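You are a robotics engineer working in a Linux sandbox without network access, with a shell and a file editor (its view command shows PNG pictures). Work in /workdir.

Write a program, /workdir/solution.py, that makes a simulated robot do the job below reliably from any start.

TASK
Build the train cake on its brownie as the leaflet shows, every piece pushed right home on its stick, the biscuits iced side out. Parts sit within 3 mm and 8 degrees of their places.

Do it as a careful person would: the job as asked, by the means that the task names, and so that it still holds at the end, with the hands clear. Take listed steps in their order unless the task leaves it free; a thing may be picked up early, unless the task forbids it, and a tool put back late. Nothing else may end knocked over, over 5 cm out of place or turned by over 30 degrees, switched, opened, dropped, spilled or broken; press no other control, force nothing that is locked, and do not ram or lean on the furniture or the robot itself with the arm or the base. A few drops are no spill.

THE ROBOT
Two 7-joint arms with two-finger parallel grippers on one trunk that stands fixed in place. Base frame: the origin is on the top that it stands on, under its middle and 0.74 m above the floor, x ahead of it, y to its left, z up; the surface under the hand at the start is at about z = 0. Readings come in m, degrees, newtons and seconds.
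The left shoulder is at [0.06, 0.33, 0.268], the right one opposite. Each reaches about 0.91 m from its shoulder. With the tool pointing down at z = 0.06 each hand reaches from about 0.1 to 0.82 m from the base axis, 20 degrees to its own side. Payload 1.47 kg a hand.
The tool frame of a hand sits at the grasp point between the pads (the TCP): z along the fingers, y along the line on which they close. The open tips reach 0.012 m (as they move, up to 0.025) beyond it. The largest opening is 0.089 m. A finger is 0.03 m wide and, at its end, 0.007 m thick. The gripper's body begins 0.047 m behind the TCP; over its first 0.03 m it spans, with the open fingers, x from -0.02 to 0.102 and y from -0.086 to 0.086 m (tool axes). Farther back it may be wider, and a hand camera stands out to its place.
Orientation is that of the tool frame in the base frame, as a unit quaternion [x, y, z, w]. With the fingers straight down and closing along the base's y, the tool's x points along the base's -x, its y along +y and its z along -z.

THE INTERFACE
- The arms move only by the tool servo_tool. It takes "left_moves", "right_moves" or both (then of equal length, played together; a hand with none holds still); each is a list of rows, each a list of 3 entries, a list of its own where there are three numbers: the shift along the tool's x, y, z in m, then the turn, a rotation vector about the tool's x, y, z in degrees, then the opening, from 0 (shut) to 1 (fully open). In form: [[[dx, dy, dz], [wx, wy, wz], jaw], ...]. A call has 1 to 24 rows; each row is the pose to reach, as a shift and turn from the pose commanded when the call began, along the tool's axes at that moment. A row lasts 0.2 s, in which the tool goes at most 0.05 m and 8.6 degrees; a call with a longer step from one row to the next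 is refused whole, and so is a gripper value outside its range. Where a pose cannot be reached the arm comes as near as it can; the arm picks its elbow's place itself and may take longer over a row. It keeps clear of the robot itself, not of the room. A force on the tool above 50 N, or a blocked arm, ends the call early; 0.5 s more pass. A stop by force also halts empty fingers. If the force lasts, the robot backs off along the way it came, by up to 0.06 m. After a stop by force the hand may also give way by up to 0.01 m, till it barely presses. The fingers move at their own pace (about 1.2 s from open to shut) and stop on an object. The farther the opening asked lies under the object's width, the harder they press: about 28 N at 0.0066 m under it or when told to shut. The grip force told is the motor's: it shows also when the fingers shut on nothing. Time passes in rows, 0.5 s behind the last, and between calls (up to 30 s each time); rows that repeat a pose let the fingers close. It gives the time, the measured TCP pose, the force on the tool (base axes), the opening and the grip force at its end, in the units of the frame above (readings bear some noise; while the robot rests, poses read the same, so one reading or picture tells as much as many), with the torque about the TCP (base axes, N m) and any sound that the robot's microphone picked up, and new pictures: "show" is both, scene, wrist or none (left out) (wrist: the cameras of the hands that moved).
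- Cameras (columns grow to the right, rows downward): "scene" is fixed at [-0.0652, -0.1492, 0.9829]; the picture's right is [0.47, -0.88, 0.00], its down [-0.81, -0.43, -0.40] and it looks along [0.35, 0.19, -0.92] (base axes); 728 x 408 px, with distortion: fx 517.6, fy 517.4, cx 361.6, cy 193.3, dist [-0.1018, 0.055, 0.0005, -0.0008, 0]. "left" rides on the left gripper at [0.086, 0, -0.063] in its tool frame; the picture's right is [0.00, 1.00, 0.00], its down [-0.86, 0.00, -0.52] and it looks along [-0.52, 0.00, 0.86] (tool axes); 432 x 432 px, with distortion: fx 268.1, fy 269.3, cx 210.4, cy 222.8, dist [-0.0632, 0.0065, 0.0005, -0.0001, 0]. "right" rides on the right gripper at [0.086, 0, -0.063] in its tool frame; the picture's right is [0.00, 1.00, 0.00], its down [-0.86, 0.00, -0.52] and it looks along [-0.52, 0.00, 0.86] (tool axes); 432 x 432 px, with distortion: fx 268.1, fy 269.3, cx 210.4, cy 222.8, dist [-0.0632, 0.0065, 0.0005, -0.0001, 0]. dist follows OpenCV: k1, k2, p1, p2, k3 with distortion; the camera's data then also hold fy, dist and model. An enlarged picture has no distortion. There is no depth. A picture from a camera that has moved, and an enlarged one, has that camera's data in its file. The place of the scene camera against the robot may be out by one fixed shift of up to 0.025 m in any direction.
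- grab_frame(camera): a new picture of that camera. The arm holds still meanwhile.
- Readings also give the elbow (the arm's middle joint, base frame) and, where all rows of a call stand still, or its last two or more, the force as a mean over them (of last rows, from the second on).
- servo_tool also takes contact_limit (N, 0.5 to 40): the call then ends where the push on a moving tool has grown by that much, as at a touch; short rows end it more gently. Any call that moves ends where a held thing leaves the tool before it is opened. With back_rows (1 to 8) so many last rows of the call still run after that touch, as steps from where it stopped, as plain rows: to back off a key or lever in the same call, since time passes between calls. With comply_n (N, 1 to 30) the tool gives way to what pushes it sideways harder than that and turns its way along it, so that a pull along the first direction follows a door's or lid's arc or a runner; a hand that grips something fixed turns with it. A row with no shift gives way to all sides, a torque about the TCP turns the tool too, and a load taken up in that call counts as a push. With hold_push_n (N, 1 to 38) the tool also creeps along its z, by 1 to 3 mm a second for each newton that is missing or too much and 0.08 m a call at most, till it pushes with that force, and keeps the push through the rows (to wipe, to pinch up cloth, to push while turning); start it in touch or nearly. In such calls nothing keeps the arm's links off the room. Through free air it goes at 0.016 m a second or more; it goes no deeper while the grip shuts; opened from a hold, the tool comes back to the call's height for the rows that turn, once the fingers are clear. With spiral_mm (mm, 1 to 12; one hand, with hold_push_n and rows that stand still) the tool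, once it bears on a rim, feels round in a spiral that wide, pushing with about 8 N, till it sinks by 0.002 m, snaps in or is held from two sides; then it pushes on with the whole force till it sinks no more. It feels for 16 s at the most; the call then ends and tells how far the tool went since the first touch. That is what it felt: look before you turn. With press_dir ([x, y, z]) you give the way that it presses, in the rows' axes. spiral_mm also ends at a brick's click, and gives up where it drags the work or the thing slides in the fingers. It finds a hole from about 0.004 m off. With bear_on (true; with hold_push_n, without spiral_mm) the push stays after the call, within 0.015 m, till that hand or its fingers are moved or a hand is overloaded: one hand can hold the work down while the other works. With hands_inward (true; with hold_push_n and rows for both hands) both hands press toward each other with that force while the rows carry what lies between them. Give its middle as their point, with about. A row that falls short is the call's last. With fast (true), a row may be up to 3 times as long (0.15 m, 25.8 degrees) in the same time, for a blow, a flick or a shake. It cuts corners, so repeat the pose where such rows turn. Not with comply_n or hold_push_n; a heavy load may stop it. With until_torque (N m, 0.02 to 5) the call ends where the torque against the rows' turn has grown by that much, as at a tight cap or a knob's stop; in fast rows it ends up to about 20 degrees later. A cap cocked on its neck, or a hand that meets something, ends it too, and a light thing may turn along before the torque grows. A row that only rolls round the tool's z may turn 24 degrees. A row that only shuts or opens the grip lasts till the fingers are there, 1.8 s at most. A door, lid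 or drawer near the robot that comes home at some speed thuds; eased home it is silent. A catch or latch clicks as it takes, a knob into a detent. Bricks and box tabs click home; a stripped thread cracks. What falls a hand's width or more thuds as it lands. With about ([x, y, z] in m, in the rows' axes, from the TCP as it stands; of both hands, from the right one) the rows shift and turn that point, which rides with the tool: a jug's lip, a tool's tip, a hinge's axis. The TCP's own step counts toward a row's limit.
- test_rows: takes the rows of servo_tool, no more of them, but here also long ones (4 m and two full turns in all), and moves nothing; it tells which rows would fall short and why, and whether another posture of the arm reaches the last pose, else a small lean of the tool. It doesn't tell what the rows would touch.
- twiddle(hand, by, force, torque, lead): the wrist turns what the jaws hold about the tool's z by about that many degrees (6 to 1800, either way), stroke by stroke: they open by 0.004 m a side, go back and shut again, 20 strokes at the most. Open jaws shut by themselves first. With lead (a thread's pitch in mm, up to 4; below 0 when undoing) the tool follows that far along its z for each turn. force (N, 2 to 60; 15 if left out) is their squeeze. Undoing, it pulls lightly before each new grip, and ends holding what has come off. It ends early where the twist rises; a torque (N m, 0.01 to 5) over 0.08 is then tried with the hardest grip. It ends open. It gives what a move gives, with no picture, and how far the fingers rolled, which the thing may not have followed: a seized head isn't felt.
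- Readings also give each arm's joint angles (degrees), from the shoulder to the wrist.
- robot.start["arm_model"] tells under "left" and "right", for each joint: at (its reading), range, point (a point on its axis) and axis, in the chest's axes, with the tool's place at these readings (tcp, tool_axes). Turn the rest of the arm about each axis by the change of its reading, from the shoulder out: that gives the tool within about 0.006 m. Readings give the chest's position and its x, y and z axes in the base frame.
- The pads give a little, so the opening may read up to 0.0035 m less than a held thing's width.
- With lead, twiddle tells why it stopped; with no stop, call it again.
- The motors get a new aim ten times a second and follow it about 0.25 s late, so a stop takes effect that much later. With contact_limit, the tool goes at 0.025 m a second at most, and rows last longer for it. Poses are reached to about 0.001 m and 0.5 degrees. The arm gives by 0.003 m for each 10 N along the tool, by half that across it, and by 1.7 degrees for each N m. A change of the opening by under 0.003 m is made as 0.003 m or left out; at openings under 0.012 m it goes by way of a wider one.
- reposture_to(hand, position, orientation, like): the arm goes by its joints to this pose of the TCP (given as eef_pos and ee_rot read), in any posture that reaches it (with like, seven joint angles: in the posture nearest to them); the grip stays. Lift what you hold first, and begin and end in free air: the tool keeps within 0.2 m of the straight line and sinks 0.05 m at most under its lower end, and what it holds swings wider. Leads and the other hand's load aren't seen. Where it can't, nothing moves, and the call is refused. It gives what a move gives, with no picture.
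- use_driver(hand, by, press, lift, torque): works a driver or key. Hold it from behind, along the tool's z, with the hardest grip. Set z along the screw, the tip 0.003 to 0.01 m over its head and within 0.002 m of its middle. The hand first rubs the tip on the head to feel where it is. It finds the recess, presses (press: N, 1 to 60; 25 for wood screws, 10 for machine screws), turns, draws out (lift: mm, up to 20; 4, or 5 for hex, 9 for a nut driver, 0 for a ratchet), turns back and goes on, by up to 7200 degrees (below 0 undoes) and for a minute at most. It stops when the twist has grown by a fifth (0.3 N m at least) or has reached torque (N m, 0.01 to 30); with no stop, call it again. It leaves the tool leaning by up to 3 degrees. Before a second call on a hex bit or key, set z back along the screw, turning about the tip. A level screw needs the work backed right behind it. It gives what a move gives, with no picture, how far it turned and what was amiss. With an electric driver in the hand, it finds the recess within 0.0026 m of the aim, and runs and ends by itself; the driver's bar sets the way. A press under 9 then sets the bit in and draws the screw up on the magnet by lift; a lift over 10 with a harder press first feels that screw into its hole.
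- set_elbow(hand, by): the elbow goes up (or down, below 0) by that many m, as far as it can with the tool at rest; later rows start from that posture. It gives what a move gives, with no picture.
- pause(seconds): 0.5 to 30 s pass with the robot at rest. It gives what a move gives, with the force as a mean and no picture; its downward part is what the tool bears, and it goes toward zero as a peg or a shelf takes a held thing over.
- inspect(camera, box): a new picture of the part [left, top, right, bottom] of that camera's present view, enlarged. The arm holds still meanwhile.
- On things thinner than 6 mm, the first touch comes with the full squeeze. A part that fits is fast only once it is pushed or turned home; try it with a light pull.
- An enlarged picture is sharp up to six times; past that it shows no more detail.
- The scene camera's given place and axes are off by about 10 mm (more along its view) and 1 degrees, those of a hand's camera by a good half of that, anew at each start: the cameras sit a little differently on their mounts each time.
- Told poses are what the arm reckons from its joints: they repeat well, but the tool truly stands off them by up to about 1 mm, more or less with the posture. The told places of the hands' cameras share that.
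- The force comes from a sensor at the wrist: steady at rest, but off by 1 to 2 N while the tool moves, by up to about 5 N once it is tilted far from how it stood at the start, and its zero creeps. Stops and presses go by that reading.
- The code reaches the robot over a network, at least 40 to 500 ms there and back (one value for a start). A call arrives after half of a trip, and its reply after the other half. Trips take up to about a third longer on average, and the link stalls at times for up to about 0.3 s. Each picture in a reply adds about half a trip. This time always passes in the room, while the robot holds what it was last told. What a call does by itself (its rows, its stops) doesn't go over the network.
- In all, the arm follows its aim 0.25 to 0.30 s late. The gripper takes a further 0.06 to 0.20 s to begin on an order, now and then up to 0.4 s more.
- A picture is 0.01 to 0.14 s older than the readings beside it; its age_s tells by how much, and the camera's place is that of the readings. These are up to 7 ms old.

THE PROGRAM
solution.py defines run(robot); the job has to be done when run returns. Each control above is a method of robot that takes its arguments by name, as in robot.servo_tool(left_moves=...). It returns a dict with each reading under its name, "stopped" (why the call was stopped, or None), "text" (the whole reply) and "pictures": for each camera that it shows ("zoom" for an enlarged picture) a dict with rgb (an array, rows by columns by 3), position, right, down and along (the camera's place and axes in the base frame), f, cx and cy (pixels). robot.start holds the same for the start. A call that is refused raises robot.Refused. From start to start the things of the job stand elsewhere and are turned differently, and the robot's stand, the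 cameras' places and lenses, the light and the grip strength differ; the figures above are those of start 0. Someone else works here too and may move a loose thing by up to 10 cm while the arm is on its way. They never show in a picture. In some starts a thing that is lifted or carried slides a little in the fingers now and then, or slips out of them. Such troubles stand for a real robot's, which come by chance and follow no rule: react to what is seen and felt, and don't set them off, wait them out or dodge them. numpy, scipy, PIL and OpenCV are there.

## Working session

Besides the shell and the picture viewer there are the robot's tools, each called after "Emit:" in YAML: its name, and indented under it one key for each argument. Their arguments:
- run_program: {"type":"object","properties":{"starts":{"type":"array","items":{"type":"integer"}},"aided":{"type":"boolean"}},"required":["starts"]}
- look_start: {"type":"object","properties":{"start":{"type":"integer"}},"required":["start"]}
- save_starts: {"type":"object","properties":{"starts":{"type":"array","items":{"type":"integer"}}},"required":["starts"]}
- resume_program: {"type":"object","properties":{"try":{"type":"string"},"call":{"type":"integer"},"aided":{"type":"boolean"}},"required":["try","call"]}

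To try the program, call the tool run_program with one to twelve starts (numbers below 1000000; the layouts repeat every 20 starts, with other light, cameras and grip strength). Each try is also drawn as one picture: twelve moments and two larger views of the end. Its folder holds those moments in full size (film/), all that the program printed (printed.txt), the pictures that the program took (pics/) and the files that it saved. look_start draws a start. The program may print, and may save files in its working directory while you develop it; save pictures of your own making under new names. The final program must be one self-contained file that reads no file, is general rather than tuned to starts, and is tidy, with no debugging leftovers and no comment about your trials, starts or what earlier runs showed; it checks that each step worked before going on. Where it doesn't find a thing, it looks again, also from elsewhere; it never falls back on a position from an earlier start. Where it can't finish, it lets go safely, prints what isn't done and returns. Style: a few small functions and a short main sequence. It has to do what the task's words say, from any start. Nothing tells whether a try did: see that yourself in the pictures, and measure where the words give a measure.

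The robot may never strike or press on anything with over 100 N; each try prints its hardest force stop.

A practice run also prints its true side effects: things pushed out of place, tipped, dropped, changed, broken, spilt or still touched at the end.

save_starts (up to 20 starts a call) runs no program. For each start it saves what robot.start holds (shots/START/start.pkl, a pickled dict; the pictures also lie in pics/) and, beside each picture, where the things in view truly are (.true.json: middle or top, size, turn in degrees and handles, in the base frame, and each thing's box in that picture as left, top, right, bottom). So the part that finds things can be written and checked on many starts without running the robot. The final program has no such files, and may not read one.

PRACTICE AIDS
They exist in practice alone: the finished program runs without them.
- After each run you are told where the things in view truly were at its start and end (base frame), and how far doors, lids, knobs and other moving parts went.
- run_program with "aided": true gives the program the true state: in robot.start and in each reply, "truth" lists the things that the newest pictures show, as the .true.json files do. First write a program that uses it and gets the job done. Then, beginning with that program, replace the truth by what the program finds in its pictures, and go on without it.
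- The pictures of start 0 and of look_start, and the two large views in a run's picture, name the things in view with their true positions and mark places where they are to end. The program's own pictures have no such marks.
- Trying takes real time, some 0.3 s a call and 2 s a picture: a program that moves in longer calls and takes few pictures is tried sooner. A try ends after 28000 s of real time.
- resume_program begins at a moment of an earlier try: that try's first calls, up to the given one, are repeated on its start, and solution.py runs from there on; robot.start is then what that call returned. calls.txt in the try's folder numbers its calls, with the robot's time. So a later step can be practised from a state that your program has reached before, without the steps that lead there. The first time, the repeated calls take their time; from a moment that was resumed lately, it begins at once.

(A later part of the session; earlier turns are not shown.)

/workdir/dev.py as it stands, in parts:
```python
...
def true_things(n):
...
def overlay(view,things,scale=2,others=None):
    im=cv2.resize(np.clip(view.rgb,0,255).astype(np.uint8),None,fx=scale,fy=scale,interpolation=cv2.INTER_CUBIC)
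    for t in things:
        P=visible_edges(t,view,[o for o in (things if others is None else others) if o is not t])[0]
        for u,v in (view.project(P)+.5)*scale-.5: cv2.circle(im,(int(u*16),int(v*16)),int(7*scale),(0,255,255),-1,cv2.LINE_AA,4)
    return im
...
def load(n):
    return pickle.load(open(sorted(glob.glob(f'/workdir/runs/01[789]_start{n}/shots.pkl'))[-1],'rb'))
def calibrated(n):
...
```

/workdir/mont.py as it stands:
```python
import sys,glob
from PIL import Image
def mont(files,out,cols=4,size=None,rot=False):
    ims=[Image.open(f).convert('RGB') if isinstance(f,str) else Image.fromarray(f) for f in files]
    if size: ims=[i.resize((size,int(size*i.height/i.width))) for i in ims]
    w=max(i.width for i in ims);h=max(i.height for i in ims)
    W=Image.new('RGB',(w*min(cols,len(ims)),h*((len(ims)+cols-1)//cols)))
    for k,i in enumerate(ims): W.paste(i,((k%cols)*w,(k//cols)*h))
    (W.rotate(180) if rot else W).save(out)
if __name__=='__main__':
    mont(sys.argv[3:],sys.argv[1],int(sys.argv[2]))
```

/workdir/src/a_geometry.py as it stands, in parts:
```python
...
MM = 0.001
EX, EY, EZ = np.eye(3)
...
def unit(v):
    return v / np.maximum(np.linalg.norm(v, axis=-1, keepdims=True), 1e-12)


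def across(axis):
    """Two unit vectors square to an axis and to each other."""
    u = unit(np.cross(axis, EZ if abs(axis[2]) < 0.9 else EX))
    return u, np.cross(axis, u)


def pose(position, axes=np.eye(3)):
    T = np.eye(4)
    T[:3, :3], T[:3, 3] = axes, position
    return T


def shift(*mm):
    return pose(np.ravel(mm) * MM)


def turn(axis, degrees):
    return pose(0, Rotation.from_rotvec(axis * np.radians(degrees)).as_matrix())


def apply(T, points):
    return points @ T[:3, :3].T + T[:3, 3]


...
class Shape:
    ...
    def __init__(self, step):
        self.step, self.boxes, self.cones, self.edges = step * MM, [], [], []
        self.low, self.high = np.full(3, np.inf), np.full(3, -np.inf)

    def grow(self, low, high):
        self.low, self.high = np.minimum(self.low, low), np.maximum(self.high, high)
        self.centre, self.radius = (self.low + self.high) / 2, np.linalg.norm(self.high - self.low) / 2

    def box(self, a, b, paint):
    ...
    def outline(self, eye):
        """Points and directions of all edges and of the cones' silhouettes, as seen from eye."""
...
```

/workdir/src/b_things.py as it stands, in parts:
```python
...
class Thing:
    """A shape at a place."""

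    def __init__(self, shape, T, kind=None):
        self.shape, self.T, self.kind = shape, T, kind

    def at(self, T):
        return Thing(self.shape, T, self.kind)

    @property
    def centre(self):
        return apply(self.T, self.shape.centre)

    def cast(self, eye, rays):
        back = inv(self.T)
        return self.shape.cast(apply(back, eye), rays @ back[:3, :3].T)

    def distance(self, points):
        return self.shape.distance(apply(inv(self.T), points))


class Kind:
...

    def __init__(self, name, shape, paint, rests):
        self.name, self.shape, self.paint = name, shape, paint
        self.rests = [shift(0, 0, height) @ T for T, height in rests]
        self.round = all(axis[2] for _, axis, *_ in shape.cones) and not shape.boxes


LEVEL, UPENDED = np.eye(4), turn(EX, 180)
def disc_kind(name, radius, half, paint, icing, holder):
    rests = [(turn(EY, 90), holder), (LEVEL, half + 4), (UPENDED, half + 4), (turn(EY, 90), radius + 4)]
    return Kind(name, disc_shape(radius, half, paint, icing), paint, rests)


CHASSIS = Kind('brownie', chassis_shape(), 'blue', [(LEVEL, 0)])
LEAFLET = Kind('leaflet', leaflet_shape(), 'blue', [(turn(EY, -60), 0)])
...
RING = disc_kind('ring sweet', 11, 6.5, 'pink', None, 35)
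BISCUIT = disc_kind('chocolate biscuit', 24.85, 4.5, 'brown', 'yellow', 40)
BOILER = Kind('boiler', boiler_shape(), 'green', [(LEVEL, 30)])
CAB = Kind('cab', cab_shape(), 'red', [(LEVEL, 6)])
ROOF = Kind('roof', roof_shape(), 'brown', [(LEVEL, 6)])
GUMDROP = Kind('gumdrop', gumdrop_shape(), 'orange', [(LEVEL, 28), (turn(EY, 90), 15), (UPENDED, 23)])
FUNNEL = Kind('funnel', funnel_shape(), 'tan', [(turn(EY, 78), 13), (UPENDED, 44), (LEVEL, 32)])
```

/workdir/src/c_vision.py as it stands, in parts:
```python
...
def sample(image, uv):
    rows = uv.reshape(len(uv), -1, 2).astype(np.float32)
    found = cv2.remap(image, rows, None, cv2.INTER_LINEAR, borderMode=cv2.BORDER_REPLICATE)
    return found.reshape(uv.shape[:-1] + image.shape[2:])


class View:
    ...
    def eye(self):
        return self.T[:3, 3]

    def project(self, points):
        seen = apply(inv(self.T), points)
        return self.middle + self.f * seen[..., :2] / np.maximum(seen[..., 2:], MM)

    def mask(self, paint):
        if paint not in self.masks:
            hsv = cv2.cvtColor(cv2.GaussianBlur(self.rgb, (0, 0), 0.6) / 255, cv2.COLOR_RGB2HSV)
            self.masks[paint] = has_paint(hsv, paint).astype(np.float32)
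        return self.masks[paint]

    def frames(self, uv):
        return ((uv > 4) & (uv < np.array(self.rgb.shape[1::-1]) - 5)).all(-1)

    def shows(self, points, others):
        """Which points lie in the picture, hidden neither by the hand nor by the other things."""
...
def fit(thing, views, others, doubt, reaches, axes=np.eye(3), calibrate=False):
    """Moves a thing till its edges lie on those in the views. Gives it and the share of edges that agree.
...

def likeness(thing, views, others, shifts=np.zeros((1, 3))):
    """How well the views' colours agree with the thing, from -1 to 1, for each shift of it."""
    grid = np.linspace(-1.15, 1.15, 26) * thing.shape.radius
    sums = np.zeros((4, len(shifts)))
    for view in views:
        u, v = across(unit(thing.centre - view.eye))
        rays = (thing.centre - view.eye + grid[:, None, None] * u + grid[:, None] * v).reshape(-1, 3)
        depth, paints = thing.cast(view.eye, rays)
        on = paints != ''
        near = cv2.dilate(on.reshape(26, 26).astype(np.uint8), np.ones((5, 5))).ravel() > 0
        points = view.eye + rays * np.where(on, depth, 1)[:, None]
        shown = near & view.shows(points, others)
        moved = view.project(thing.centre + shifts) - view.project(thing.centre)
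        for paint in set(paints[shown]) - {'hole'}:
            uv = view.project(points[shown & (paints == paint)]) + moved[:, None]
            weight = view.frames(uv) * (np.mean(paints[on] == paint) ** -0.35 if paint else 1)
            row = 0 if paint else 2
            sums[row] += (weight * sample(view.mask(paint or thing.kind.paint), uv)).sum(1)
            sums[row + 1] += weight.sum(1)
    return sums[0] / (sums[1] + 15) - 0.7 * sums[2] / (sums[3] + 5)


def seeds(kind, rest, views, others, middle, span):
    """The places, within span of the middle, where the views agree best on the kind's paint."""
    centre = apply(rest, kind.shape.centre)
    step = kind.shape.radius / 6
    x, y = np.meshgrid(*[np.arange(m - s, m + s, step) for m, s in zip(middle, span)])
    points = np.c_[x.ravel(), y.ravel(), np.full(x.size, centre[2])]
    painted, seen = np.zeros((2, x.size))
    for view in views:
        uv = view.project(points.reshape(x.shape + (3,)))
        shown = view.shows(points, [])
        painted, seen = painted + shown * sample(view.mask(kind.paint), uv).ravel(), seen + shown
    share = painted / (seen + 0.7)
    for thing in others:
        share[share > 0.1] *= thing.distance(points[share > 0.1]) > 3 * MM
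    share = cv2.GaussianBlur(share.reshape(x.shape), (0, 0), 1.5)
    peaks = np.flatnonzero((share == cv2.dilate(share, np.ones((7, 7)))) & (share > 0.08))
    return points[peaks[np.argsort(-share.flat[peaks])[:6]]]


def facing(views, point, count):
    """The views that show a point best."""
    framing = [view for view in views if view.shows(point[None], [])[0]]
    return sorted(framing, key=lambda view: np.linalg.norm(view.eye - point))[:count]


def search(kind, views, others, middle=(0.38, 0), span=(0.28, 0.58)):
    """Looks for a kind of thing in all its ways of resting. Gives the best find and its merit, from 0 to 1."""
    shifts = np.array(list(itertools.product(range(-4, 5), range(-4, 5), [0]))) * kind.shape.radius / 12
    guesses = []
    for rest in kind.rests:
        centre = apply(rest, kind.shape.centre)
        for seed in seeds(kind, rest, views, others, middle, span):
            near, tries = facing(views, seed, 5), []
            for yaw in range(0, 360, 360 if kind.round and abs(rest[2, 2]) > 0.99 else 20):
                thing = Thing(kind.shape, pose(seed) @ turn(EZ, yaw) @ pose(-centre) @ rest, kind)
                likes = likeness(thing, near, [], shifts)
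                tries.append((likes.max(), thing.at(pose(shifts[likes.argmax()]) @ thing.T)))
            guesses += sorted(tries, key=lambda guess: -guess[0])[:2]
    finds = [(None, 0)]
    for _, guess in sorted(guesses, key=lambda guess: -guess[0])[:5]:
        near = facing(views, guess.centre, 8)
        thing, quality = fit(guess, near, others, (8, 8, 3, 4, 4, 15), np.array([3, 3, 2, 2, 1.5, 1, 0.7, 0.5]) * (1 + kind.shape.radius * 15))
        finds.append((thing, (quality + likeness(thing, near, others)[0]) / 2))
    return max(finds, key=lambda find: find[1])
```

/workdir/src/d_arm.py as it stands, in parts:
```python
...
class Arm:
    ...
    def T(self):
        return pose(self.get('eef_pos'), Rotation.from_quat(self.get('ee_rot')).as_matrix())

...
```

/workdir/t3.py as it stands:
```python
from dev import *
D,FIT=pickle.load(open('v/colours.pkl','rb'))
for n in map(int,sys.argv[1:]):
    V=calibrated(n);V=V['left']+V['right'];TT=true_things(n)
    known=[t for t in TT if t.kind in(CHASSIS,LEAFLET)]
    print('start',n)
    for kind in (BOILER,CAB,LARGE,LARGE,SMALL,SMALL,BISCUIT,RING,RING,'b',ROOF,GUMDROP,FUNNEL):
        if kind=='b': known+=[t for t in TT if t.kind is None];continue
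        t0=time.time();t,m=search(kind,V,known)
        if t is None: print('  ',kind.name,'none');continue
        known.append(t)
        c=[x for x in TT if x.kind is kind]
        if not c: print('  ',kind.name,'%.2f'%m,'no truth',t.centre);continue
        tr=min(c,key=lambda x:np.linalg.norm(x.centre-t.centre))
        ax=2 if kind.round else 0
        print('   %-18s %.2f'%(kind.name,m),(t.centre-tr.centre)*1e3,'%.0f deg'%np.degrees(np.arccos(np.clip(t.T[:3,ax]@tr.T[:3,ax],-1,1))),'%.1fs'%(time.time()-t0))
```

```bash
cd /workdir && grep -n -A16 "def snap" lib2.py | head -40; python - <<'E'
import json,glob,numpy as np
for r in ('012','014','015'):
  fs=sorted(glob.glob(f'/workdir/runs/{r}_start0/pics/*.json'))
  for f in fs[:14]:
    j=json.load(open(f))
    if 'along' in j: print(f[-28:],j['position'],j['along'],j['f'],j['cx'],j['cy'])
E
```

```text
59:    def snap(s,tag,target=None,half=None):
60-        if target is None: pic=s.robot.grab_frame(camera=s.side)['pictures'][s.side]
61-        else:
62-            c=apply(inv(s.T@MOUNT),target)
63-            u=210.4+268*c[0]/c[2];v=222.8+269*c[1]/c[2];w=np.clip(268*half/c[2],36,216)
64-            u=np.clip(u,w,432-w);v=np.clip(v,w,432-w)
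65-            pic=s.robot.inspect(camera=s.side,box=[int(max(0,u-w)),int(max(0,v-w)),int(min(432,u+w)),int(min(432,v+w))])['pictures']['zoom']
66-        s.shots.append(dict(tag=tag,hand=s.side,pic=pic,last={k:v for k,v in s.read.items() if k not in('pictures','text')}))
67-        return pic
68-def save(*arms): pickle.dump([x for a in arms for x in a.shots],open('shots.pkl','wb'))
12_start0/pics/000_left.json [0.3669, 0.0907, 0.3308] [0.5162, -0.0, -0.8565] 268.1 210.4 222.8
2_start0/pics/000_right.json [0.3074, -0.2414, 0.3349] [0.5156, 0.0014, -0.8569] 268.1 210.4 222.8
2_start0/pics/000_scene.json [-0.0652, -0.1492, 0.9829] [0.3502, 0.1857, -0.9181] 517.6 361.6 193.3
12_start0/pics/008_zoom.json [0.2457, -0.0446, 0.2091] [-0.2561, -0.4464, -0.8574] 655.9 219.4 216.8
12_start0/pics/012_zoom.json [0.2974, -0.1332, 0.2095] [-0.5153, -0.0005, -0.8571] 656.5 216.8 215.6
12_start0/pics/025_zoom.json [0.2722, -0.1367, 0.2663] [-0.5135, 0.0161, -0.8579] 362.6 217.2 130.8
12_start0/pics/029_left.json [0.206, 0.0025, 0.1752] [-0.0172, 0.5194, -0.8543] 268.1 210.4 222.8
12_start0/pics/068_left.json [0.206, -0.0186, 0.1955] [-0.0101, 0.5136, -0.858] 268.1 210.4 222.8
12_start0/pics/072_zoom.json [0.3791, 0.362, 0.2048] [-0.5184, -0.0015, -0.8552] 656.5 219.4 220.6
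12_start0/pics/076_zoom.json [0.2937, 0.4639, 0.2046] [-0.0885, -0.5082, -0.8567] 656.5 214.4 218.0
12_start0/pics/088_zoom.json [0.2898, 0.4463, 0.253] [-0.0895, -0.5063, -0.8577] 350.4 214.2 139.7
12_start0/pics/092_left.json [0.3112, 0.0222, 0.2405] [-0.5015, -0.0216, -0.8648] 268.1 210.4 222.8
12_start0/pics/125_left.json [0.3106, 0.0213, 0.2244] [-0.5053, -0.021, -0.8628] 268.1 210.4 222.8
14_start0/pics/127_left.json [0.3105, 0.0213, 0.2243] [-0.5056, -0.0208, -0.8626] 268.1 210.4 222.8
4_start0/pics/132_right.json [0.4061, 0.0173, 0.2976] [-0.5187, 0.0003, -0.855] 268.1 210.4 222.8
4_start0/pics/136_right.json [0.3043, -0.1277, 0.2973] [-0.1771, 0.4876, -0.8549] 268.1 210.4 222.8
14_start0/pics/139_zoom.json [0.4098, -0.1723, 0.1961] [-0.4491, 0.2622, -0.8542] 724.6 214.3 218.2
14_start0/pics/143_zoom.json [0.4043, -0.0504, 0.1963] [-0.4222, -0.2968, -0.8565] 723.4 219.6 216.8
14_start0/pics/166_zoom.json [0.3813, -0.0662, 0.2797] [-0.4223, -0.2984, -0.8559] 525.6 217.6 174.9
4_start0/pics/170_right.json [0.3965, 0.0204, 0.3064] [-0.5136, -0.0132, -0.8579] 268.1 210.4 222.8
4_start0/pics/180_right.json [0.3957, 0.0203, 0.3273] [-0.5134, -0.0098, -0.8582] 268.1 210.4 222.8
14_start0/pics/183_zoom.json [0.4732, -0.1702, 0.1954] [-0.4502, -0.2545, -0.8558] 720.2 215.7 216.8
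14_start0/pics/186_zoom.json [0.4709, -0.2871, 0.1955] [-0.4383, 0.2786, -0.8546] 723.4 217.0 219.6
14_start0/pics/203_zoom.json [0.4471, -0.2728, 0.2405] [-0.4366, 0.2807, -0.8547] 395.2 217.2 105.2
4_start0/pics/206_right.json [0.3963, 0.0189, 0.2673] [-0.5223, -0.0053, -0.8527] 268.1 210.4 222.8
4_start0/pics/224_right.json [0.3958, 0.0192, 0.2816] [-0.5219, -0.0054, -0.853] 268.1 210.4 222.8
14_start0/pics/227_zoom.json [0.4293, -0.2113, 0.2158] [-0.2628, -0.4446, -0.8563] 720.2 215.7 218.2
15_start0/pics/144_zoom.json [0.4043, -0.0502, 0.1963] [-0.4227, -0.2967, -0.8563] 723.4 219.6 216.8
5_start0/pics/161_right.json [0.3095, 0.1048, 0.2947] [0.0029, -0.5112, -0.8595] 268.1 210.4 222.8
5_start0/pics/169_right.json [0.3096, 0.1053, 0.2717] [0.0042, -0.5109, -0.8596] 268.1 210.4 222.8
5_start0/pics/179_right.json [0.3095, 0.1043, 0.2153] [0.0056, -0.5114, -0.8594] 268.1 210.4 222.8
5_start0/pics/189_right.json [0.3082, 0.1047, 0.2731] [0.0049, -0.5137, -0.858] 268.1 210.4 222.8
```

```bash
cd /workdir && export OMP_NUM_THREADS=1 OPENBLAS_NUM_THREADS=1 && python - <<'E'
s=open('src/c_vision.py').read()
a=s.index("def likeness");b=s.index("def seeds")
s=s[:a]+'''def likeness(thing, views, others, shifts=np.zeros((1, 3))):
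    """How well the views' colours agree with the thing, from -1 to 1, for each shift of it."""
    n = 26 if len(shifts) > 1 else 64
    grid = np.linspace(-1.15, 1.15, n) * thing.shape.radius
    sums = np.zeros((4, len(shifts)))
    for view in views:
        u, v = across(unit(thing.centre - view.eye))
        rays = (thing.centre - view.eye + grid[:, None, None] * u + grid[:, None] * v).reshape(-1, 3)
        depth, paints = thing.cast(view.eye, rays)
        on = paints != ''
        near = cv2.dilate(on.reshape(n, n).astype(np.uint8), np.ones((n // 7 | 1,) * 2)).ravel() > 0
        points = view.eye + rays * np.where(on, depth, 1)[:, None]
        shown = near & view.shows(points, others)
        moved = view.project(thing.centre + shifts) - view.project(thing.centre)
        for paint in set(paints[shown]) - {'hole'}:
            uv = view.project(points[shown & (paints == paint)]) + moved[:, None]
            weight = view.frames(uv) * (np.mean(paints[on] == paint) ** -0.35 if paint else 1) / n ** 2
            row = 0 if paint else 2
            sums[row] += (weight * sample(view.mask(paint or thing.kind.paint), uv)).sum(1)
            sums[row + 1] += weight.sum(1)
    return sums[0] / (sums[1] + 0.02) - 0.7 * sums[2] / (sums[3] + 0.01)


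def refine(guess, views, others):
    """Fits a resting thing from a rough guess, both ways round. Gives the better and its merit, from 0 to 1."""
    doubt, reaches = (8, 8, 3, 4, 4, 15), np.array([3, 3, 2, 2, 1.5, 1, 0.7, 0.5]) * (1 + guess.shape.radius * 15)
    finds = [fit(guess, views, others, doubt, reaches)]
    if guess.kind.flip is not None:
        finds.append(fit(guess.at(finds[0][0].T @ guess.kind.flip), views, others, doubt, reaches[2:]))
    finds = [(thing, (quality + likeness(thing, views, others)[0]) / 2) for thing, quality in finds]
    if DEBUG: print('      ', [round(f[1], 3) for f in finds], (finds[0][0].centre * 1e3).round())
    return max(finds, key=lambda find: find[1])


DEBUG = False
'''+s[b:]
a=s.index("    finds = [(None, 0)]")
s=s[:a]+'''    guesses = [guess for _, guess in sorted(guesses, key=lambda guess: -guess[0])[:4]]
    finds = [refine(guess, facing(views, guess.centre, 8), others) for guess in guesses]
    return max(finds, key=lambda find: find[1], default=(None, 0))


'''
open('src/c_vision.py','w').write(s)
s=open('src/b_things.py').read()
s=s.replace("def __init__(self, name, shape, paint, rests):\n        self.name, self.shape, self.paint = name, shape, paint","def __init__(self, name, shape, paint, rests, flip=None):\n        self.name, self.shape, self.paint, self.flip = name, shape, paint, flip")
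s=s.replace("icing), paint, rests)","icing), paint, rests, UPENDED if icing else None)")
s=s.replace("'blue', [(LEVEL, 0)])","'blue', [(LEVEL, 0)], turn(EZ, 180))").replace("[(LEVEL, 30)])","[(LEVEL, 30)], turn(EZ, 180))").replace("(UPENDED, 23)])","(UPENDED, 23)],\n               shift(0, 0, 18) @ UPENDED)")
open('src/b_things.py','w').write(s)
s=open('t3.py').read()
s=s.replace("        c=[x for","        if kind in(BOILER,CAB,BISCUIT,ROOF,GUMDROP,FUNNEL) or sum(k.kind is kind for k in known)==2: m2=search(kind,V,known)[1]\n        else: m2=0\n        if kind.flip is not None: nv=facing(V,t.centre,8);f,q=fit(t.at(t.T@kind.flip),nv,known[:-1],(8,8,3,4,4,15),(3,3,2,1.5,1,.7));m3=(q+likeness(f,nv,known[:-1])[0])/2\n        else: m3=0\n        c=[x for")
s=s.replace("        print('   %-18s %.2f'%(kind.name,m),","        ang=np.degrees(np.arccos(np.clip(t.T[:3,ax]@tr.T[:3,ax],-1,1)))\n        if kind.flip is None: ang=min(ang,180-ang)\n        print('R',n,kind.name.replace(' ','_'),m,m2,m3,np.linalg.norm(t.centre-tr.centre)*1e3,ang)\n        if 0: print('   %-18s %.2f'%(kind.name,m),")
open('t3.py','w').write(s)
E
cat > t3s.py <<'E'
import sys,collections,numpy as np
R=collections.defaultdict(list)
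for f in sys.argv[1:]:
  for l in open(f):
    w=l.split()
    if w[0]=='R': R[w[2]].append([float(w[1])]+list(map(float,w[3:])))
    elif w[0]!='start': print(l.strip())
for k,v in R.items():
    v=np.array(v);print('%-18s merit %.2f..%.2f  second<=%.2f flip margin>=%.3f err med %.1f max %.1f ang max %.0f'%(k,v[:,1].min(),v[:,1].max(),v[:,2].max(),(v[:,1]-v[:,3]).min(),np.median(v[:,4]),v[:,4].max(),v[:,5].max()),[(int(r[0]),round(r[4]),round(r[5])) for r in v if r[4]>4 or r[5]>8])
E
(python t3.py 0 3 6 20 21 22 23 > v/o1.txt & python t3.py 24 25 26 27 28 29 > v/o2.txt; wait); python t3s.py v/o1.txt v/o2.txt
```

```text
boiler             merit 0.60..0.77  second<=0.77 flip margin>=-0.003 err med 1.3 max 15.9 ang max 180 [(3, 15, 180), (20, 16, 180)]
cab                merit 0.38..0.73  second<=0.31 flip margin>=0.382 err med 1.5 max 3.8 ang max 89 [(22, 3, 88), (27, 4, 89)]
large_wheel        merit 0.50..0.66  second<=0.63 flip margin>=0.224 err med 1.6 max 86.8 ang max 5 [(3, 87, 3), (25, 84, 4), (26, 86, 5)]
small_wheel        merit 0.34..0.66  second<=0.60 flip margin>=0.037 err med 1.9 max 233.6 ang max 93 [(3, 89, 93), (21, 232, 90), (21, 12, 7), (22, 233, 88), (23, 234, 86), (25, 232, 88), (26, 77, 19), (29, 192, 30)]
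chocolate_biscuit  merit 0.52..0.69  second<=0.54 flip margin>=0.122 err med 1.4 max 2.7 ang max 3 []
ring_sweet         merit 0.47..0.62  second<=0.55 flip margin>=0.471 err med 1.7 max 637.0 ang max 20 [(24, 636, 20), (28, 637, 10)]
roof               merit 0.27..0.76  second<=0.24 flip margin>=0.268 err med 1.2 max 9.8 ang max 89 [(20, 3, 8), (21, 7, 13), (24, 10, 89)]
gumdrop            merit 0.33..0.73  second<=0.67 flip margin>=0.013 err med 1.9 max 38.2 ang max 160 [(25, 3, 160), (28, 38, 90)]
funnel             merit 0.24..0.70  second<=0.74 flip margin>=0.237 err med 1.8 max 461.4 ang max 75 [(0, 461, 22), (22, 16, 75), (27, 5, 1)]
```

```bash
cd /workdir && export OMP_NUM_THREADS=1 OPENBLAS_NUM_THREADS=1 && python - <<'E'
s=open('src/a_geometry.py').read()
s=s.replace('''        self.low, self.high = np.full(3, np.inf), np.full(3, -np.inf)

    def grow(self, low, high):
        self.low, self.high = np.minimum(self.low, low), np.maximum(self.high, high)
        self.centre, self.radius = (self.low + self.high) / 2, np.linalg.norm(self.high - self.low) / 2
''','''        self.low, self.high = np.full(3, np.inf), np.full(3, -np.inf)

    def grow(self, low, high):
        self.low, self.high = np.minimum(self.low, low), np.maximum(self.high, high)
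        self.centre, self.radius = (self.low + self.high) / 2, np.linalg.norm(self.high - self.low) / 2
''')
open('src/a_geometry.py','w').write(s)
s=open('src/b_things.py').read()
s=s.replace('''    def cast(self, eye, rays):
        back''','''    @property
    def points(self):
        return apply(self.T, self.shape.outline(EZ + EX)[0])

    def overlaps(self, others):
        points = self.points[::5]
        return any(np.mean(other.distance(points) < 2 * MM) > 0.4 for other in others)

    def cast(self, eye, rays):
        back''')
s=s.replace('''        self.round =''','''        self.heart = shape.centre if shape.boxes else shape.centre + max(0, -shape.low[2] - 10 * MM) * EZ
        self.round =''')
s=s.replace("[(LEVEL, 6)])\nROOF","[(LEVEL, 6)], turn(EZ, 90))\nROOF").replace("'brown', [(LEVEL, 6)])","'brown', [(LEVEL, 6)], turn(EZ, 90))")
open('src/b_things.py','w').write(s)
s=open('src/c_vision.py').read()
s=s.replace("centre = apply(rest, kind.shape.centre)","centre = apply(rest, kind.heart)")
s=s.replace("[:6]]]","[:8]]]")
s=s.replace('''            guesses += sorted(tries, key=lambda guess: -guess[0])[:2]
''','''            guesses += [guess for guess in sorted(tries, key=lambda guess: -guess[0])[:1] if not guess[1].overlaps(others)]
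''')
s=s.replace("    return max(finds, key=lambda find: find[1], default=(None, 0))","    return max((find for find in finds if not find[0].overlaps(others)), key=lambda find: find[1], default=(None, 0))")
open('src/c_vision.py','w').write(s)
s=open('t3.py').read()
s=s.replace("if kind.flip is None: ang","if kind in(CAB,ROOF,RING): ang")
open('t3.py','w').write(s)
E
(python t3.py 0 3 6 20 21 22 23 > v/o1.txt & python t3.py 24 25 26 27 28 29 > v/o2.txt; wait); python t3s.py v/o1.txt v/o2.txt
```

```text
boiler             merit 0.60..0.77  second<=0.32 flip margin>=-0.010 err med 1.3 max 15.9 ang max 180 [(3, 15, 180), (20, 16, 180)]
cab                merit 0.45..0.73  second<=0.20 flip margin>=0.102 err med 1.2 max 3.3 ang max 4 []
large_wheel        merit 0.51..0.66  second<=0.61 flip margin>=0.224 err med 1.6 max 86.8 ang max 5 [(3, 87, 3), (25, 16, 3), (26, 86, 5)]
small_wheel        merit 0.41..0.66  second<=0.60 flip margin>=0.178 err med 1.8 max 233.6 ang max 90 [(3, 93, 13), (21, 232, 90), (21, 12, 7), (22, 233, 88), (23, 234, 86), (26, 77, 19), (29, 192, 30)]
chocolate_biscuit  merit 0.52..0.69  second<=0.54 flip margin>=0.122 err med 1.4 max 2.7 ang max 3 []
ring_sweet         merit 0.47..0.62  second<=0.44 flip margin>=0.470 err med 1.7 max 637.0 ang max 20 [(24, 636, 20), (28, 637, 10)]
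roof               merit 0.27..0.76  second<=0.45 flip margin>=0.071 err med 1.2 max 9.8 ang max 89 [(20, 3, 8), (21, 7, 13), (24, 10, 89)]
gumdrop            merit 0.33..0.73  second<=0.46 flip margin>=0.042 err med 1.9 max 37.7 ang max 158 [(25, 2, 158), (28, 38, 91)]
funnel             merit 0.47..0.74  second<=0.35 flip margin>=0.468 err med 1.4 max 5.0 ang max 172 [(6, 2, 172), (26, 4, 168), (27, 5, 1)]
```

```bash
cd /workdir && export OMP_NUM_THREADS=1 OPENBLAS_NUM_THREADS=1 && cat > t4.py <<'E'
import dev
from dev import *
ims=[]
def crop(v,t,things):
    im=overlay(v,[t],4,others=things);u=(v.project(t.centre)*4).astype(int);r=140
    im=cv2.copyMakeBorder(im,r,r,r,r,0);return im[u[1]:u[1]+2*r,u[0]:u[0]+2*r]
for n,kinds in((3,(LARGE,LARGE)),(21,(LARGE,LARGE,SMALL,SMALL)),(24,(ROOF,)),(28,(GUMDROP,))):
    V=calibrated(n);V=V['left']+V['right'];TT=true_things(n)
    known=[t for t in TT if t.kind in(CHASSIS,LEAFLET,BOILER,CAB)]
    if kinds[0] in(ROOF,GUMDROP): known+=[t for t in TT if t.kind in(None,LARGE,SMALL,BISCUIT)]
    for k in kinds:
        dev.DEBUG=True
        t,m=search(k,V,known);nv=facing(V,t.centre,8)
        print(n,k.name,t.centre*1e3,'like %.2f q %.2f'%(likeness(t,nv,known)[0],2*m-likeness(t,nv,known)[0]),len(nv))
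        if k is kinds[-1] and (len(kinds)==1 or sum(x.kind is k for x in known)==1): ims+=[crop(v,t,known) for v in (nv*3)[:6]]
        known.append(t)
    for t in TT:
        if t.kind is kinds[-1]:
            nv=facing(V,t.centre,8);o=[x for x in TT if x is not t];f,m=refine(t,nv,o);print('  true',t.centre*1e3,'like %.2f q %.2f'%(likeness(f,nv,o)[0],2*m-likeness(f,nv,o)[0]),len(nv))
mont(ims,'v/a.png',6)
E
python t4.py
```

```text
       [np.float64(0.479), np.float64(0.267)] [ 250. -149.   30.]
       [np.float64(0.507), np.float64(0.282)] [245. 179.  31.]
       [np.float64(0.437), np.float64(0.191)] [250. 261.  43.]
       [np.float64(0.56), np.float64(0.3)] [ 254. -236.   42.]
3 large wheel [ 253.61 -235.98   41.9 ] like 0.63 q 0.49 8
       [np.float64(0.479), np.float64(0.267)] [ 250. -149.   30.]
       [np.float64(0.507), np.float64(0.282)] [245. 179.  31.]
       [np.float64(0.437), np.float64(0.191)] [250. 261.  43.]
       [np.float64(0.46), np.float64(0.216)] [247. 266.  33.]
3 large wheel [245.21 179.03  30.76] like 0.71 q 0.31 8
       [np.float64(0.572), np.float64(0.298)] [243. 265.  43.]
  true [244.65 265.    43.  ] like 0.66 q 0.48 8
       [np.float64(0.567), np.float64(0.313)] [ 254. -236.   42.]
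  true [ 254.65 -235.03   43.  ] like 0.63 q 0.50 8
       [np.float64(0.599), np.float64(0.312)] [ 245. -315.   43.]
       [np.float64(0.479), np.float64(0.289)] [ 243. -230.   30.]
       [np.float64(0.414), np.float64(0.184)] [261. 164.  30.]
       [np.float64(0.41), np.float64(0.156)] [ 249. -311.   32.]
21 large wheel [ 244.93 -314.82   43.29] like 0.68 q 0.52 8
       [np.float64(0.479), np.float64(0.289)] [ 243. -230.   30.]
       [np.float64(0.414), np.float64(0.184)] [261. 164.  30.]
       [np.float64(0.619), np.float64(0.333)] [258. 167.  44.]
       [np.float64(0.463), np.float64(0.276)] [ 249. -234.   37.]
21 large wheel [257.55 166.6   43.94] like 0.68 q 0.56 8
       [np.float64(0.474), np.float64(0.207)] [ 400. -400.   13.]
       [np.float64(0.432), np.float64(0.174)] [405. 271.  12.]
       [np.float64(0.394), np.float64(0.177)] [ 401. -387.   28.]
       [np.float64(0.448), np.float64(0.271)] [271.  81.  26.]
21 small wheel [ 399.94 -400.29   13.07] like 0.66 q 0.28 6
       [np.float64(0.432), np.float64(0.174)] [405. 271.  12.]
       [np.float64(0.355), np.float64(0.158)] [ 403. -390.   27.]
       [np.float64(0.448), np.float64(0.271)] [271.  81.  26.]
       [np.float64(0.102), np.float64(0.102)] [ 235. -327.   37.]
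21 small wheel [270.58  80.54  26.12] like 0.61 q 0.29 8
       [np.float64(0.561), np.float64(0.393)] [267.  82.  38.]
  true [266.65  81.96  37.  ] like 0.61 q 0.52 8
       [np.float64(0.604), np.float64(0.384)] [ 245. -230.   38.]
  true [ 244.65 -230.     37.  ] like 0.69 q 0.52 8
       [np.float64(0.0), np.float64(0.0)] [ 656. -279.   17.]
       [np.float64(0.268), np.float64(0.207)] [ 419. -269.   18.]
       [np.float64(0.0), np.float64(0.0)] [ 656. -108.   17.]
       [np.float64(0.138), np.float64(0.186)] [544. -30.  17.]
24 roof [ 419.16 -268.63   18.38] like 0.34 q 0.20 6
       [np.float64(0.608), np.float64(0.243)] [ 415. -277.   20.]
  true [ 414. -277.   19.] like 0.59 q 0.63 6
       [np.float64(0.333), np.float64(0.291)] [ 343. -448.   15.]
       [np.float64(0.223), np.float64(0.157)] [ 351. -454.   23.]
       [np.float64(0.286), np.float64(0.158)] [ 440. -237.   15.]
       [np.float64(0.211), np.float64(0.19)] [ 278. -478.   14.]
28 gumdrop [ 342.63 -447.92   15.04] like 0.46 q 0.21 4
       [np.float64(0.607), np.float64(0.356)] [ 352. -416.   33.]
  true [ 351.  -415.    31.5] like 0.66 q 0.55 6
```

View /workdir/v/a.png

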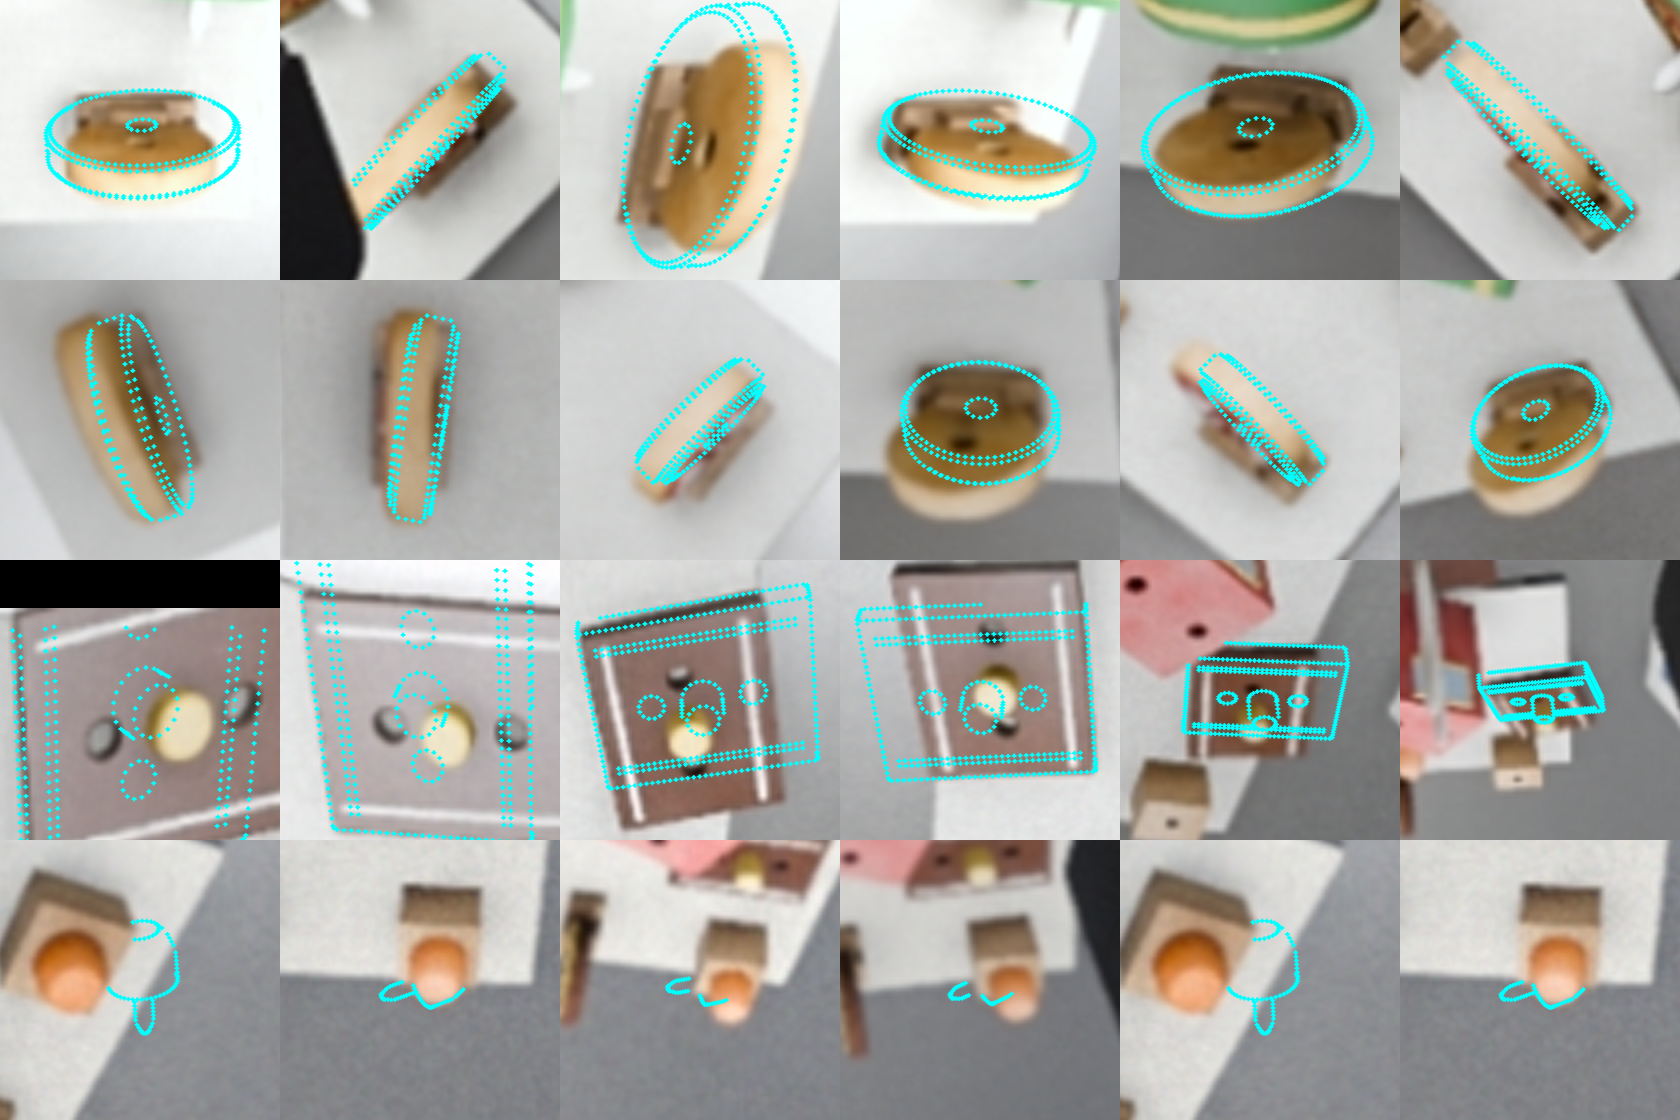

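```bash
cd /workdir && export OMP_NUM_THREADS=1 OPENBLAS_NUM_THREADS=1 && python - <<'E'
s=open('src/b_things.py').read()
a=s.index("    def overlaps");b=s.index("    def cast(self, eye, rays):\n        back")
s=s[:a]+'''    def overlaps(self, others):
        return any(other.distance(apply(self.T, self.kind.heart[None]))[0] < 3 * MM for other in others)

'''+s[b:]
open('src/b_things.py','w').write(s)
s=open('src/c_vision.py').read()
a=s.index("def refine");b=s.index("def seeds")
s=s[:a]+'''def refine(guess, views, others):
    """Fits a resting thing from a rough guess, both ways round. Gives the better and its merit, from 0 to 1."""
    reaches = np.array([3, 3, 2, 2, 1.5, 1, 0.7, 0.5]) * (1 + guess.shape.radius * 15)
    finds = [fit(guess.at(guess.T @ flip), views, others, (8, 8, 3, 4, 4, 15), reaches) for flip in guess.kind.flips]
    finds = [(thing, np.sqrt(quality * max(0, likeness(thing, views, others)[0]))) for thing, quality in finds]
    if DEBUG: print('      ', [round(f[1], 3) for f in finds], (finds[0][0].centre * 1e3).round())
    return max(finds, key=lambda find: find[1])


DEBUG = False
'''+s[b:]
a=s.index("def search")
s=s[:a]+'''def search(kind, views, others, middle=(0.38, 0), span=(0.28, 0.58)):
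    """Looks for a kind of thing in all its ways of resting. Gives the best find and its merit, from 0 to 1."""
    shifts = np.array(list(itertools.product(range(-4, 5), range(-4, 5), [0]))) * kind.shape.radius / 12
    finds = [(None, 0)]
    for rest in kind.rests:
        guesses = []
        for seed in seeds(kind, rest, views, others, middle, span):
            near, tries = facing(views, seed, 5), []
            for yaw in range(0, 360, 360 if kind.round and abs(rest[2, 2]) > 0.99 else 15):
                thing = Thing(kind.shape, pose(seed) @ turn(EZ, yaw) @ pose(-apply(rest, kind.heart)) @ rest, kind)
                likes = likeness(thing, near, [], shifts)
                tries.append((likes.max(), thing.at(pose(shifts[likes.argmax()]) @ thing.T)))
            guesses.append(max(tries, key=lambda guess: guess[0]))
        guesses = [guess for like, guess in sorted(guesses, key=lambda guess: -guess[0]) if like > 0.2 and not guess.overlaps(others)]
        for guess in guesses[:5]:
            thing, merit = refine(guess, facing(views, guess.centre, 8), others)
            if not thing.overlaps(others):
                finds.append((thing, merit))
        if max(merit for _, merit in finds) > 0.53:
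            break
    return max(finds, key=lambda find: find[1])


'''
open('src/c_vision.py','w').write(s)
s=open('src/b_things.py').read()
s=s.replace("self.paint, self.flip = name, shape, paint, flip","self.paint = name, shape, paint\n        self.flips = [np.eye(4)] + [flip] * (flip is not None)")
open('src/b_things.py','w').write(s)
s=open('t3.py').read()
s=s.replace("if kind.flip is not None:","if kind.flips[1:]:").replace("kind.flip)","kind.flips[1])").replace("m3=(q+likeness(f,nv,known[:-1])[0])/2","m3=(q*max(0,likeness(f,nv,known[:-1])[0]))**.5").replace("1e3,ang)\n","1e3,ang,t1-t0)\n").replace("        if t is None","        t1=time.time()\n        if t is None")
open('t3.py','w').write(s)
s=open('t3s.py').read()
s=s.replace("[(int(r[0])","'t %.1f'%v[:,6].mean(),[(int(r[0])")
open('t3s.py','w').write(s)
E
(python t3.py 0 3 6 20 21 22 23 > v/o1.txt & python t3.py 24 25 26 27 28 29 > v/o2.txt; wait); python t3s.py v/o1.txt v/o2.txt
```

```text
Still running in the background as job /tmp/bash_jobs.1000/b93b26df0a52 (pid 2901).
```

```bash
cat /tmp/bash_jobs.1000/b93b26df0a52/stdout; cd /workdir
```

```text
boiler             merit 0.57..0.77  second<=0.11 flip margin>=-0.016 err med 1.2 max 1.9 ang max 1 t 1.7 []
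cab                merit 0.33..0.72  second<=0.00 flip margin>=0.049 err med 1.3 max 5.1 ang max 9 t 2.2 [(21, 5, 9)]
large_wheel        merit 0.51..0.66  second<=0.52 flip margin>=0.206 err med 1.6 max 3.3 ang max 2 t 4.4 []
small_wheel        merit 0.41..0.66  second<=0.43 flip margin>=0.116 err med 1.4 max 10.7 ang max 12 t 4.6 [(3, 11, 12)]
chocolate_biscuit  merit 0.52..0.69  second<=0.54 flip margin>=0.001 err med 1.5 max 425.6 ang max 101 t 3.4 [(3, 426, 101)]
ring_sweet         merit 0.44..0.60  second<=0.21 flip margin>=0.437 err med 1.7 max 637.0 ang max 16 t 3.6 [(24, 636, 16), (28, 637, 10)]
roof               merit 0.31..0.76  second<=0.22 flip margin>=0.110 err med 1.0 max 9.6 ang max 18 t 4.0 [(21, 6, 18), (24, 10, 1)]
gumdrop            merit 0.45..0.72  second<=0.35 flip margin>=0.074 err med 1.9 max 2.9 ang max 158 t 2.0 [(25, 2, 158)]
funnel             merit 0.52..0.74  second<=0.30 flip margin>=0.518 err med 1.6 max 5.0 ang max 177 t 2.5 [(6, 2, 176), (26, 3, 177), (27, 5, 1)]
```

```bash
cd /workdir && export OMP_NUM_THREADS=1 OPENBLAS_NUM_THREADS=1 && cat > t5.py <<'E'
from dev import *
import collections
rng=np.random.default_rng(0)
R=collections.defaultdict(list)
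SCH={'old':lambda r:np.array([3,3,2,2,1.5,1,.7,.5])*(1+r*15),
 'a':lambda r:np.array([8,8,6,6,4,3,2,1.5,1,.7]),
 'b':lambda r:np.array([12,10,8,6,5,4,3,2,1.5,1,.7]),
 'c':lambda r:np.array([5,5,5,4,4,3,3,2,1.5,1,.7])}
for n in map(int,sys.argv[1:]):
    V=calibrated(n);V=V['left']+V['right'];TT=true_things(n)
    for t in TT:
        if t.kind in(None,CHASSIS,LEAFLET): continue
        nv=facing(V,t.centre,6);o=[x for x in TT if x is not t and x.kind in(CHASSIS,BOILER,CAB)]
        ref=fit(t,nv,o,(8,8,3,4,4,15),(3,2,2,1.5,1,.7))[0]
        for k in range(2):
            a=rng.uniform(0,7);d=np.array([np.cos(a),np.sin(a),0])*t.shape.radius*.2
            g=t.at(pose(ref.centre+d+EZ*rng.normal()*.003)@turn(EZ,rng.choice([-10,10]))@pose(-ref.centre)@ref.T)
            for s,f in SCH.items():
                x=fit(g,nv,o,(8,8,3,4,4,15),f(t.shape.radius))[0]
                R[t.kind.name,s].append(np.linalg.norm(x.centre-ref.centre)<.0015)
for k in sorted({k for k,_ in R}): print('%-20s'%k,{s:'%d/%d'%(sum(R[k,s]),len(R[k,s])) for s in SCH})
E
(python t5.py 3 21 24 > v/o1.txt & python t5.py 20 22 27 > v/o2.txt; wait); cat v/o1.txt v/o2.txt
cat > t4.py <<'E'
import dev
from dev import *
ims=[]
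def crop(v,t,things):
    im=overlay(v,[t],3,others=things);u=(v.project(t.centre)*3).astype(int);r=110
    im=cv2.copyMakeBorder(im,r,r,r,r,0);return im[u[1]:u[1]+2*r,u[0]:u[0]+2*r]
for n,k in((3,BISCUIT),(6,FUNNEL),(25,GUMDROP)):
    V=calibrated(n);V=V['left']+V['right'];TT=true_things(n)
    known=[t for t in TT if t.kind in(CHASSIS,LEAFLET,BOILER,CAB,LARGE,SMALL)]
    dev.DEBUG=True
    t,m=search(k,V,known);nv=facing(V,t.centre,8)
    print(n,k.name,t.centre*1e3,m,[x.centre*1e3 for x in TT if x.kind is k])
    ims+=[crop(v,t,known) for v in (nv*3)[:6]]
mont(ims,'v/a.png',6)
E
python t4.py | grep -v '^    '
```

```text
boiler               {'old': '0/6', 'a': '0/6', 'b': '1/6', 'c': '0/6'}
cab                  {'old': '0/6', 'a': '2/6', 'b': '4/6', 'c': '1/6'}
chocolate biscuit    {'old': '0/6', 'a': '4/6', 'b': '6/6', 'c': '1/6'}
funnel               {'old': '1/6', 'a': '6/6', 'b': '6/6', 'c': '4/6'}
gumdrop              {'old': '5/6', 'a': '6/6', 'b': '6/6', 'c': '6/6'}
large wheel          {'old': '3/12', 'a': '7/12', 'b': '7/12', 'c': '4/12'}
ring sweet           {'old': '6/10', 'a': '10/10', 'b': '10/10', 'c': '10/10'}
roof                 {'old': '0/6', 'a': '3/6', 'b': '5/6', 'c': '0/6'}
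small wheel          {'old': '3/12', 'a': '8/12', 'b': '7/12', 'c': '8/12'}
boiler               {'old': '0/6', 'a': '0/6', 'b': '0/6', 'c': '0/6'}
cab                  {'old': '0/6', 'a': '2/6', 'b': '6/6', 'c': '0/6'}
chocolate biscuit    {'old': '1/6', 'a': '5/6', 'b': '6/6', 'c': '2/6'}
funnel               {'old': '1/6', 'a': '5/6', 'b': '5/6', 'c': '2/6'}
gumdrop              {'old': '6/6', 'a': '6/6', 'b': '6/6', 'c': '6/6'}
large wheel          {'old': '3/12', 'a': '8/12', 'b': '9/12', 'c': '7/12'}
ring sweet           {'old': '6/12', 'a': '9/12', 'b': '9/12', 'c': '9/12'}
roof                 {'old': '0/6', 'a': '4/6', 'b': '5/6', 'c': '1/6'}
small wheel          {'old': '2/12', 'a': '7/12', 'b': '9/12', 'c': '6/12'}
3 chocolate biscuit [555.71  55.29  40.04] 0.5310807627561658 [array([ 335.65, -309.03,   40.  ])]
6 funnel [409.56 313.74  15.26] 0.582280617058758 [array([408.92, 314.05,  17.  ])]
25 gumdrop [ 506.5  -359.3    12.89] 0.4513481324414569 [array([ 506.54, -358.2 ,   11.03])]
```

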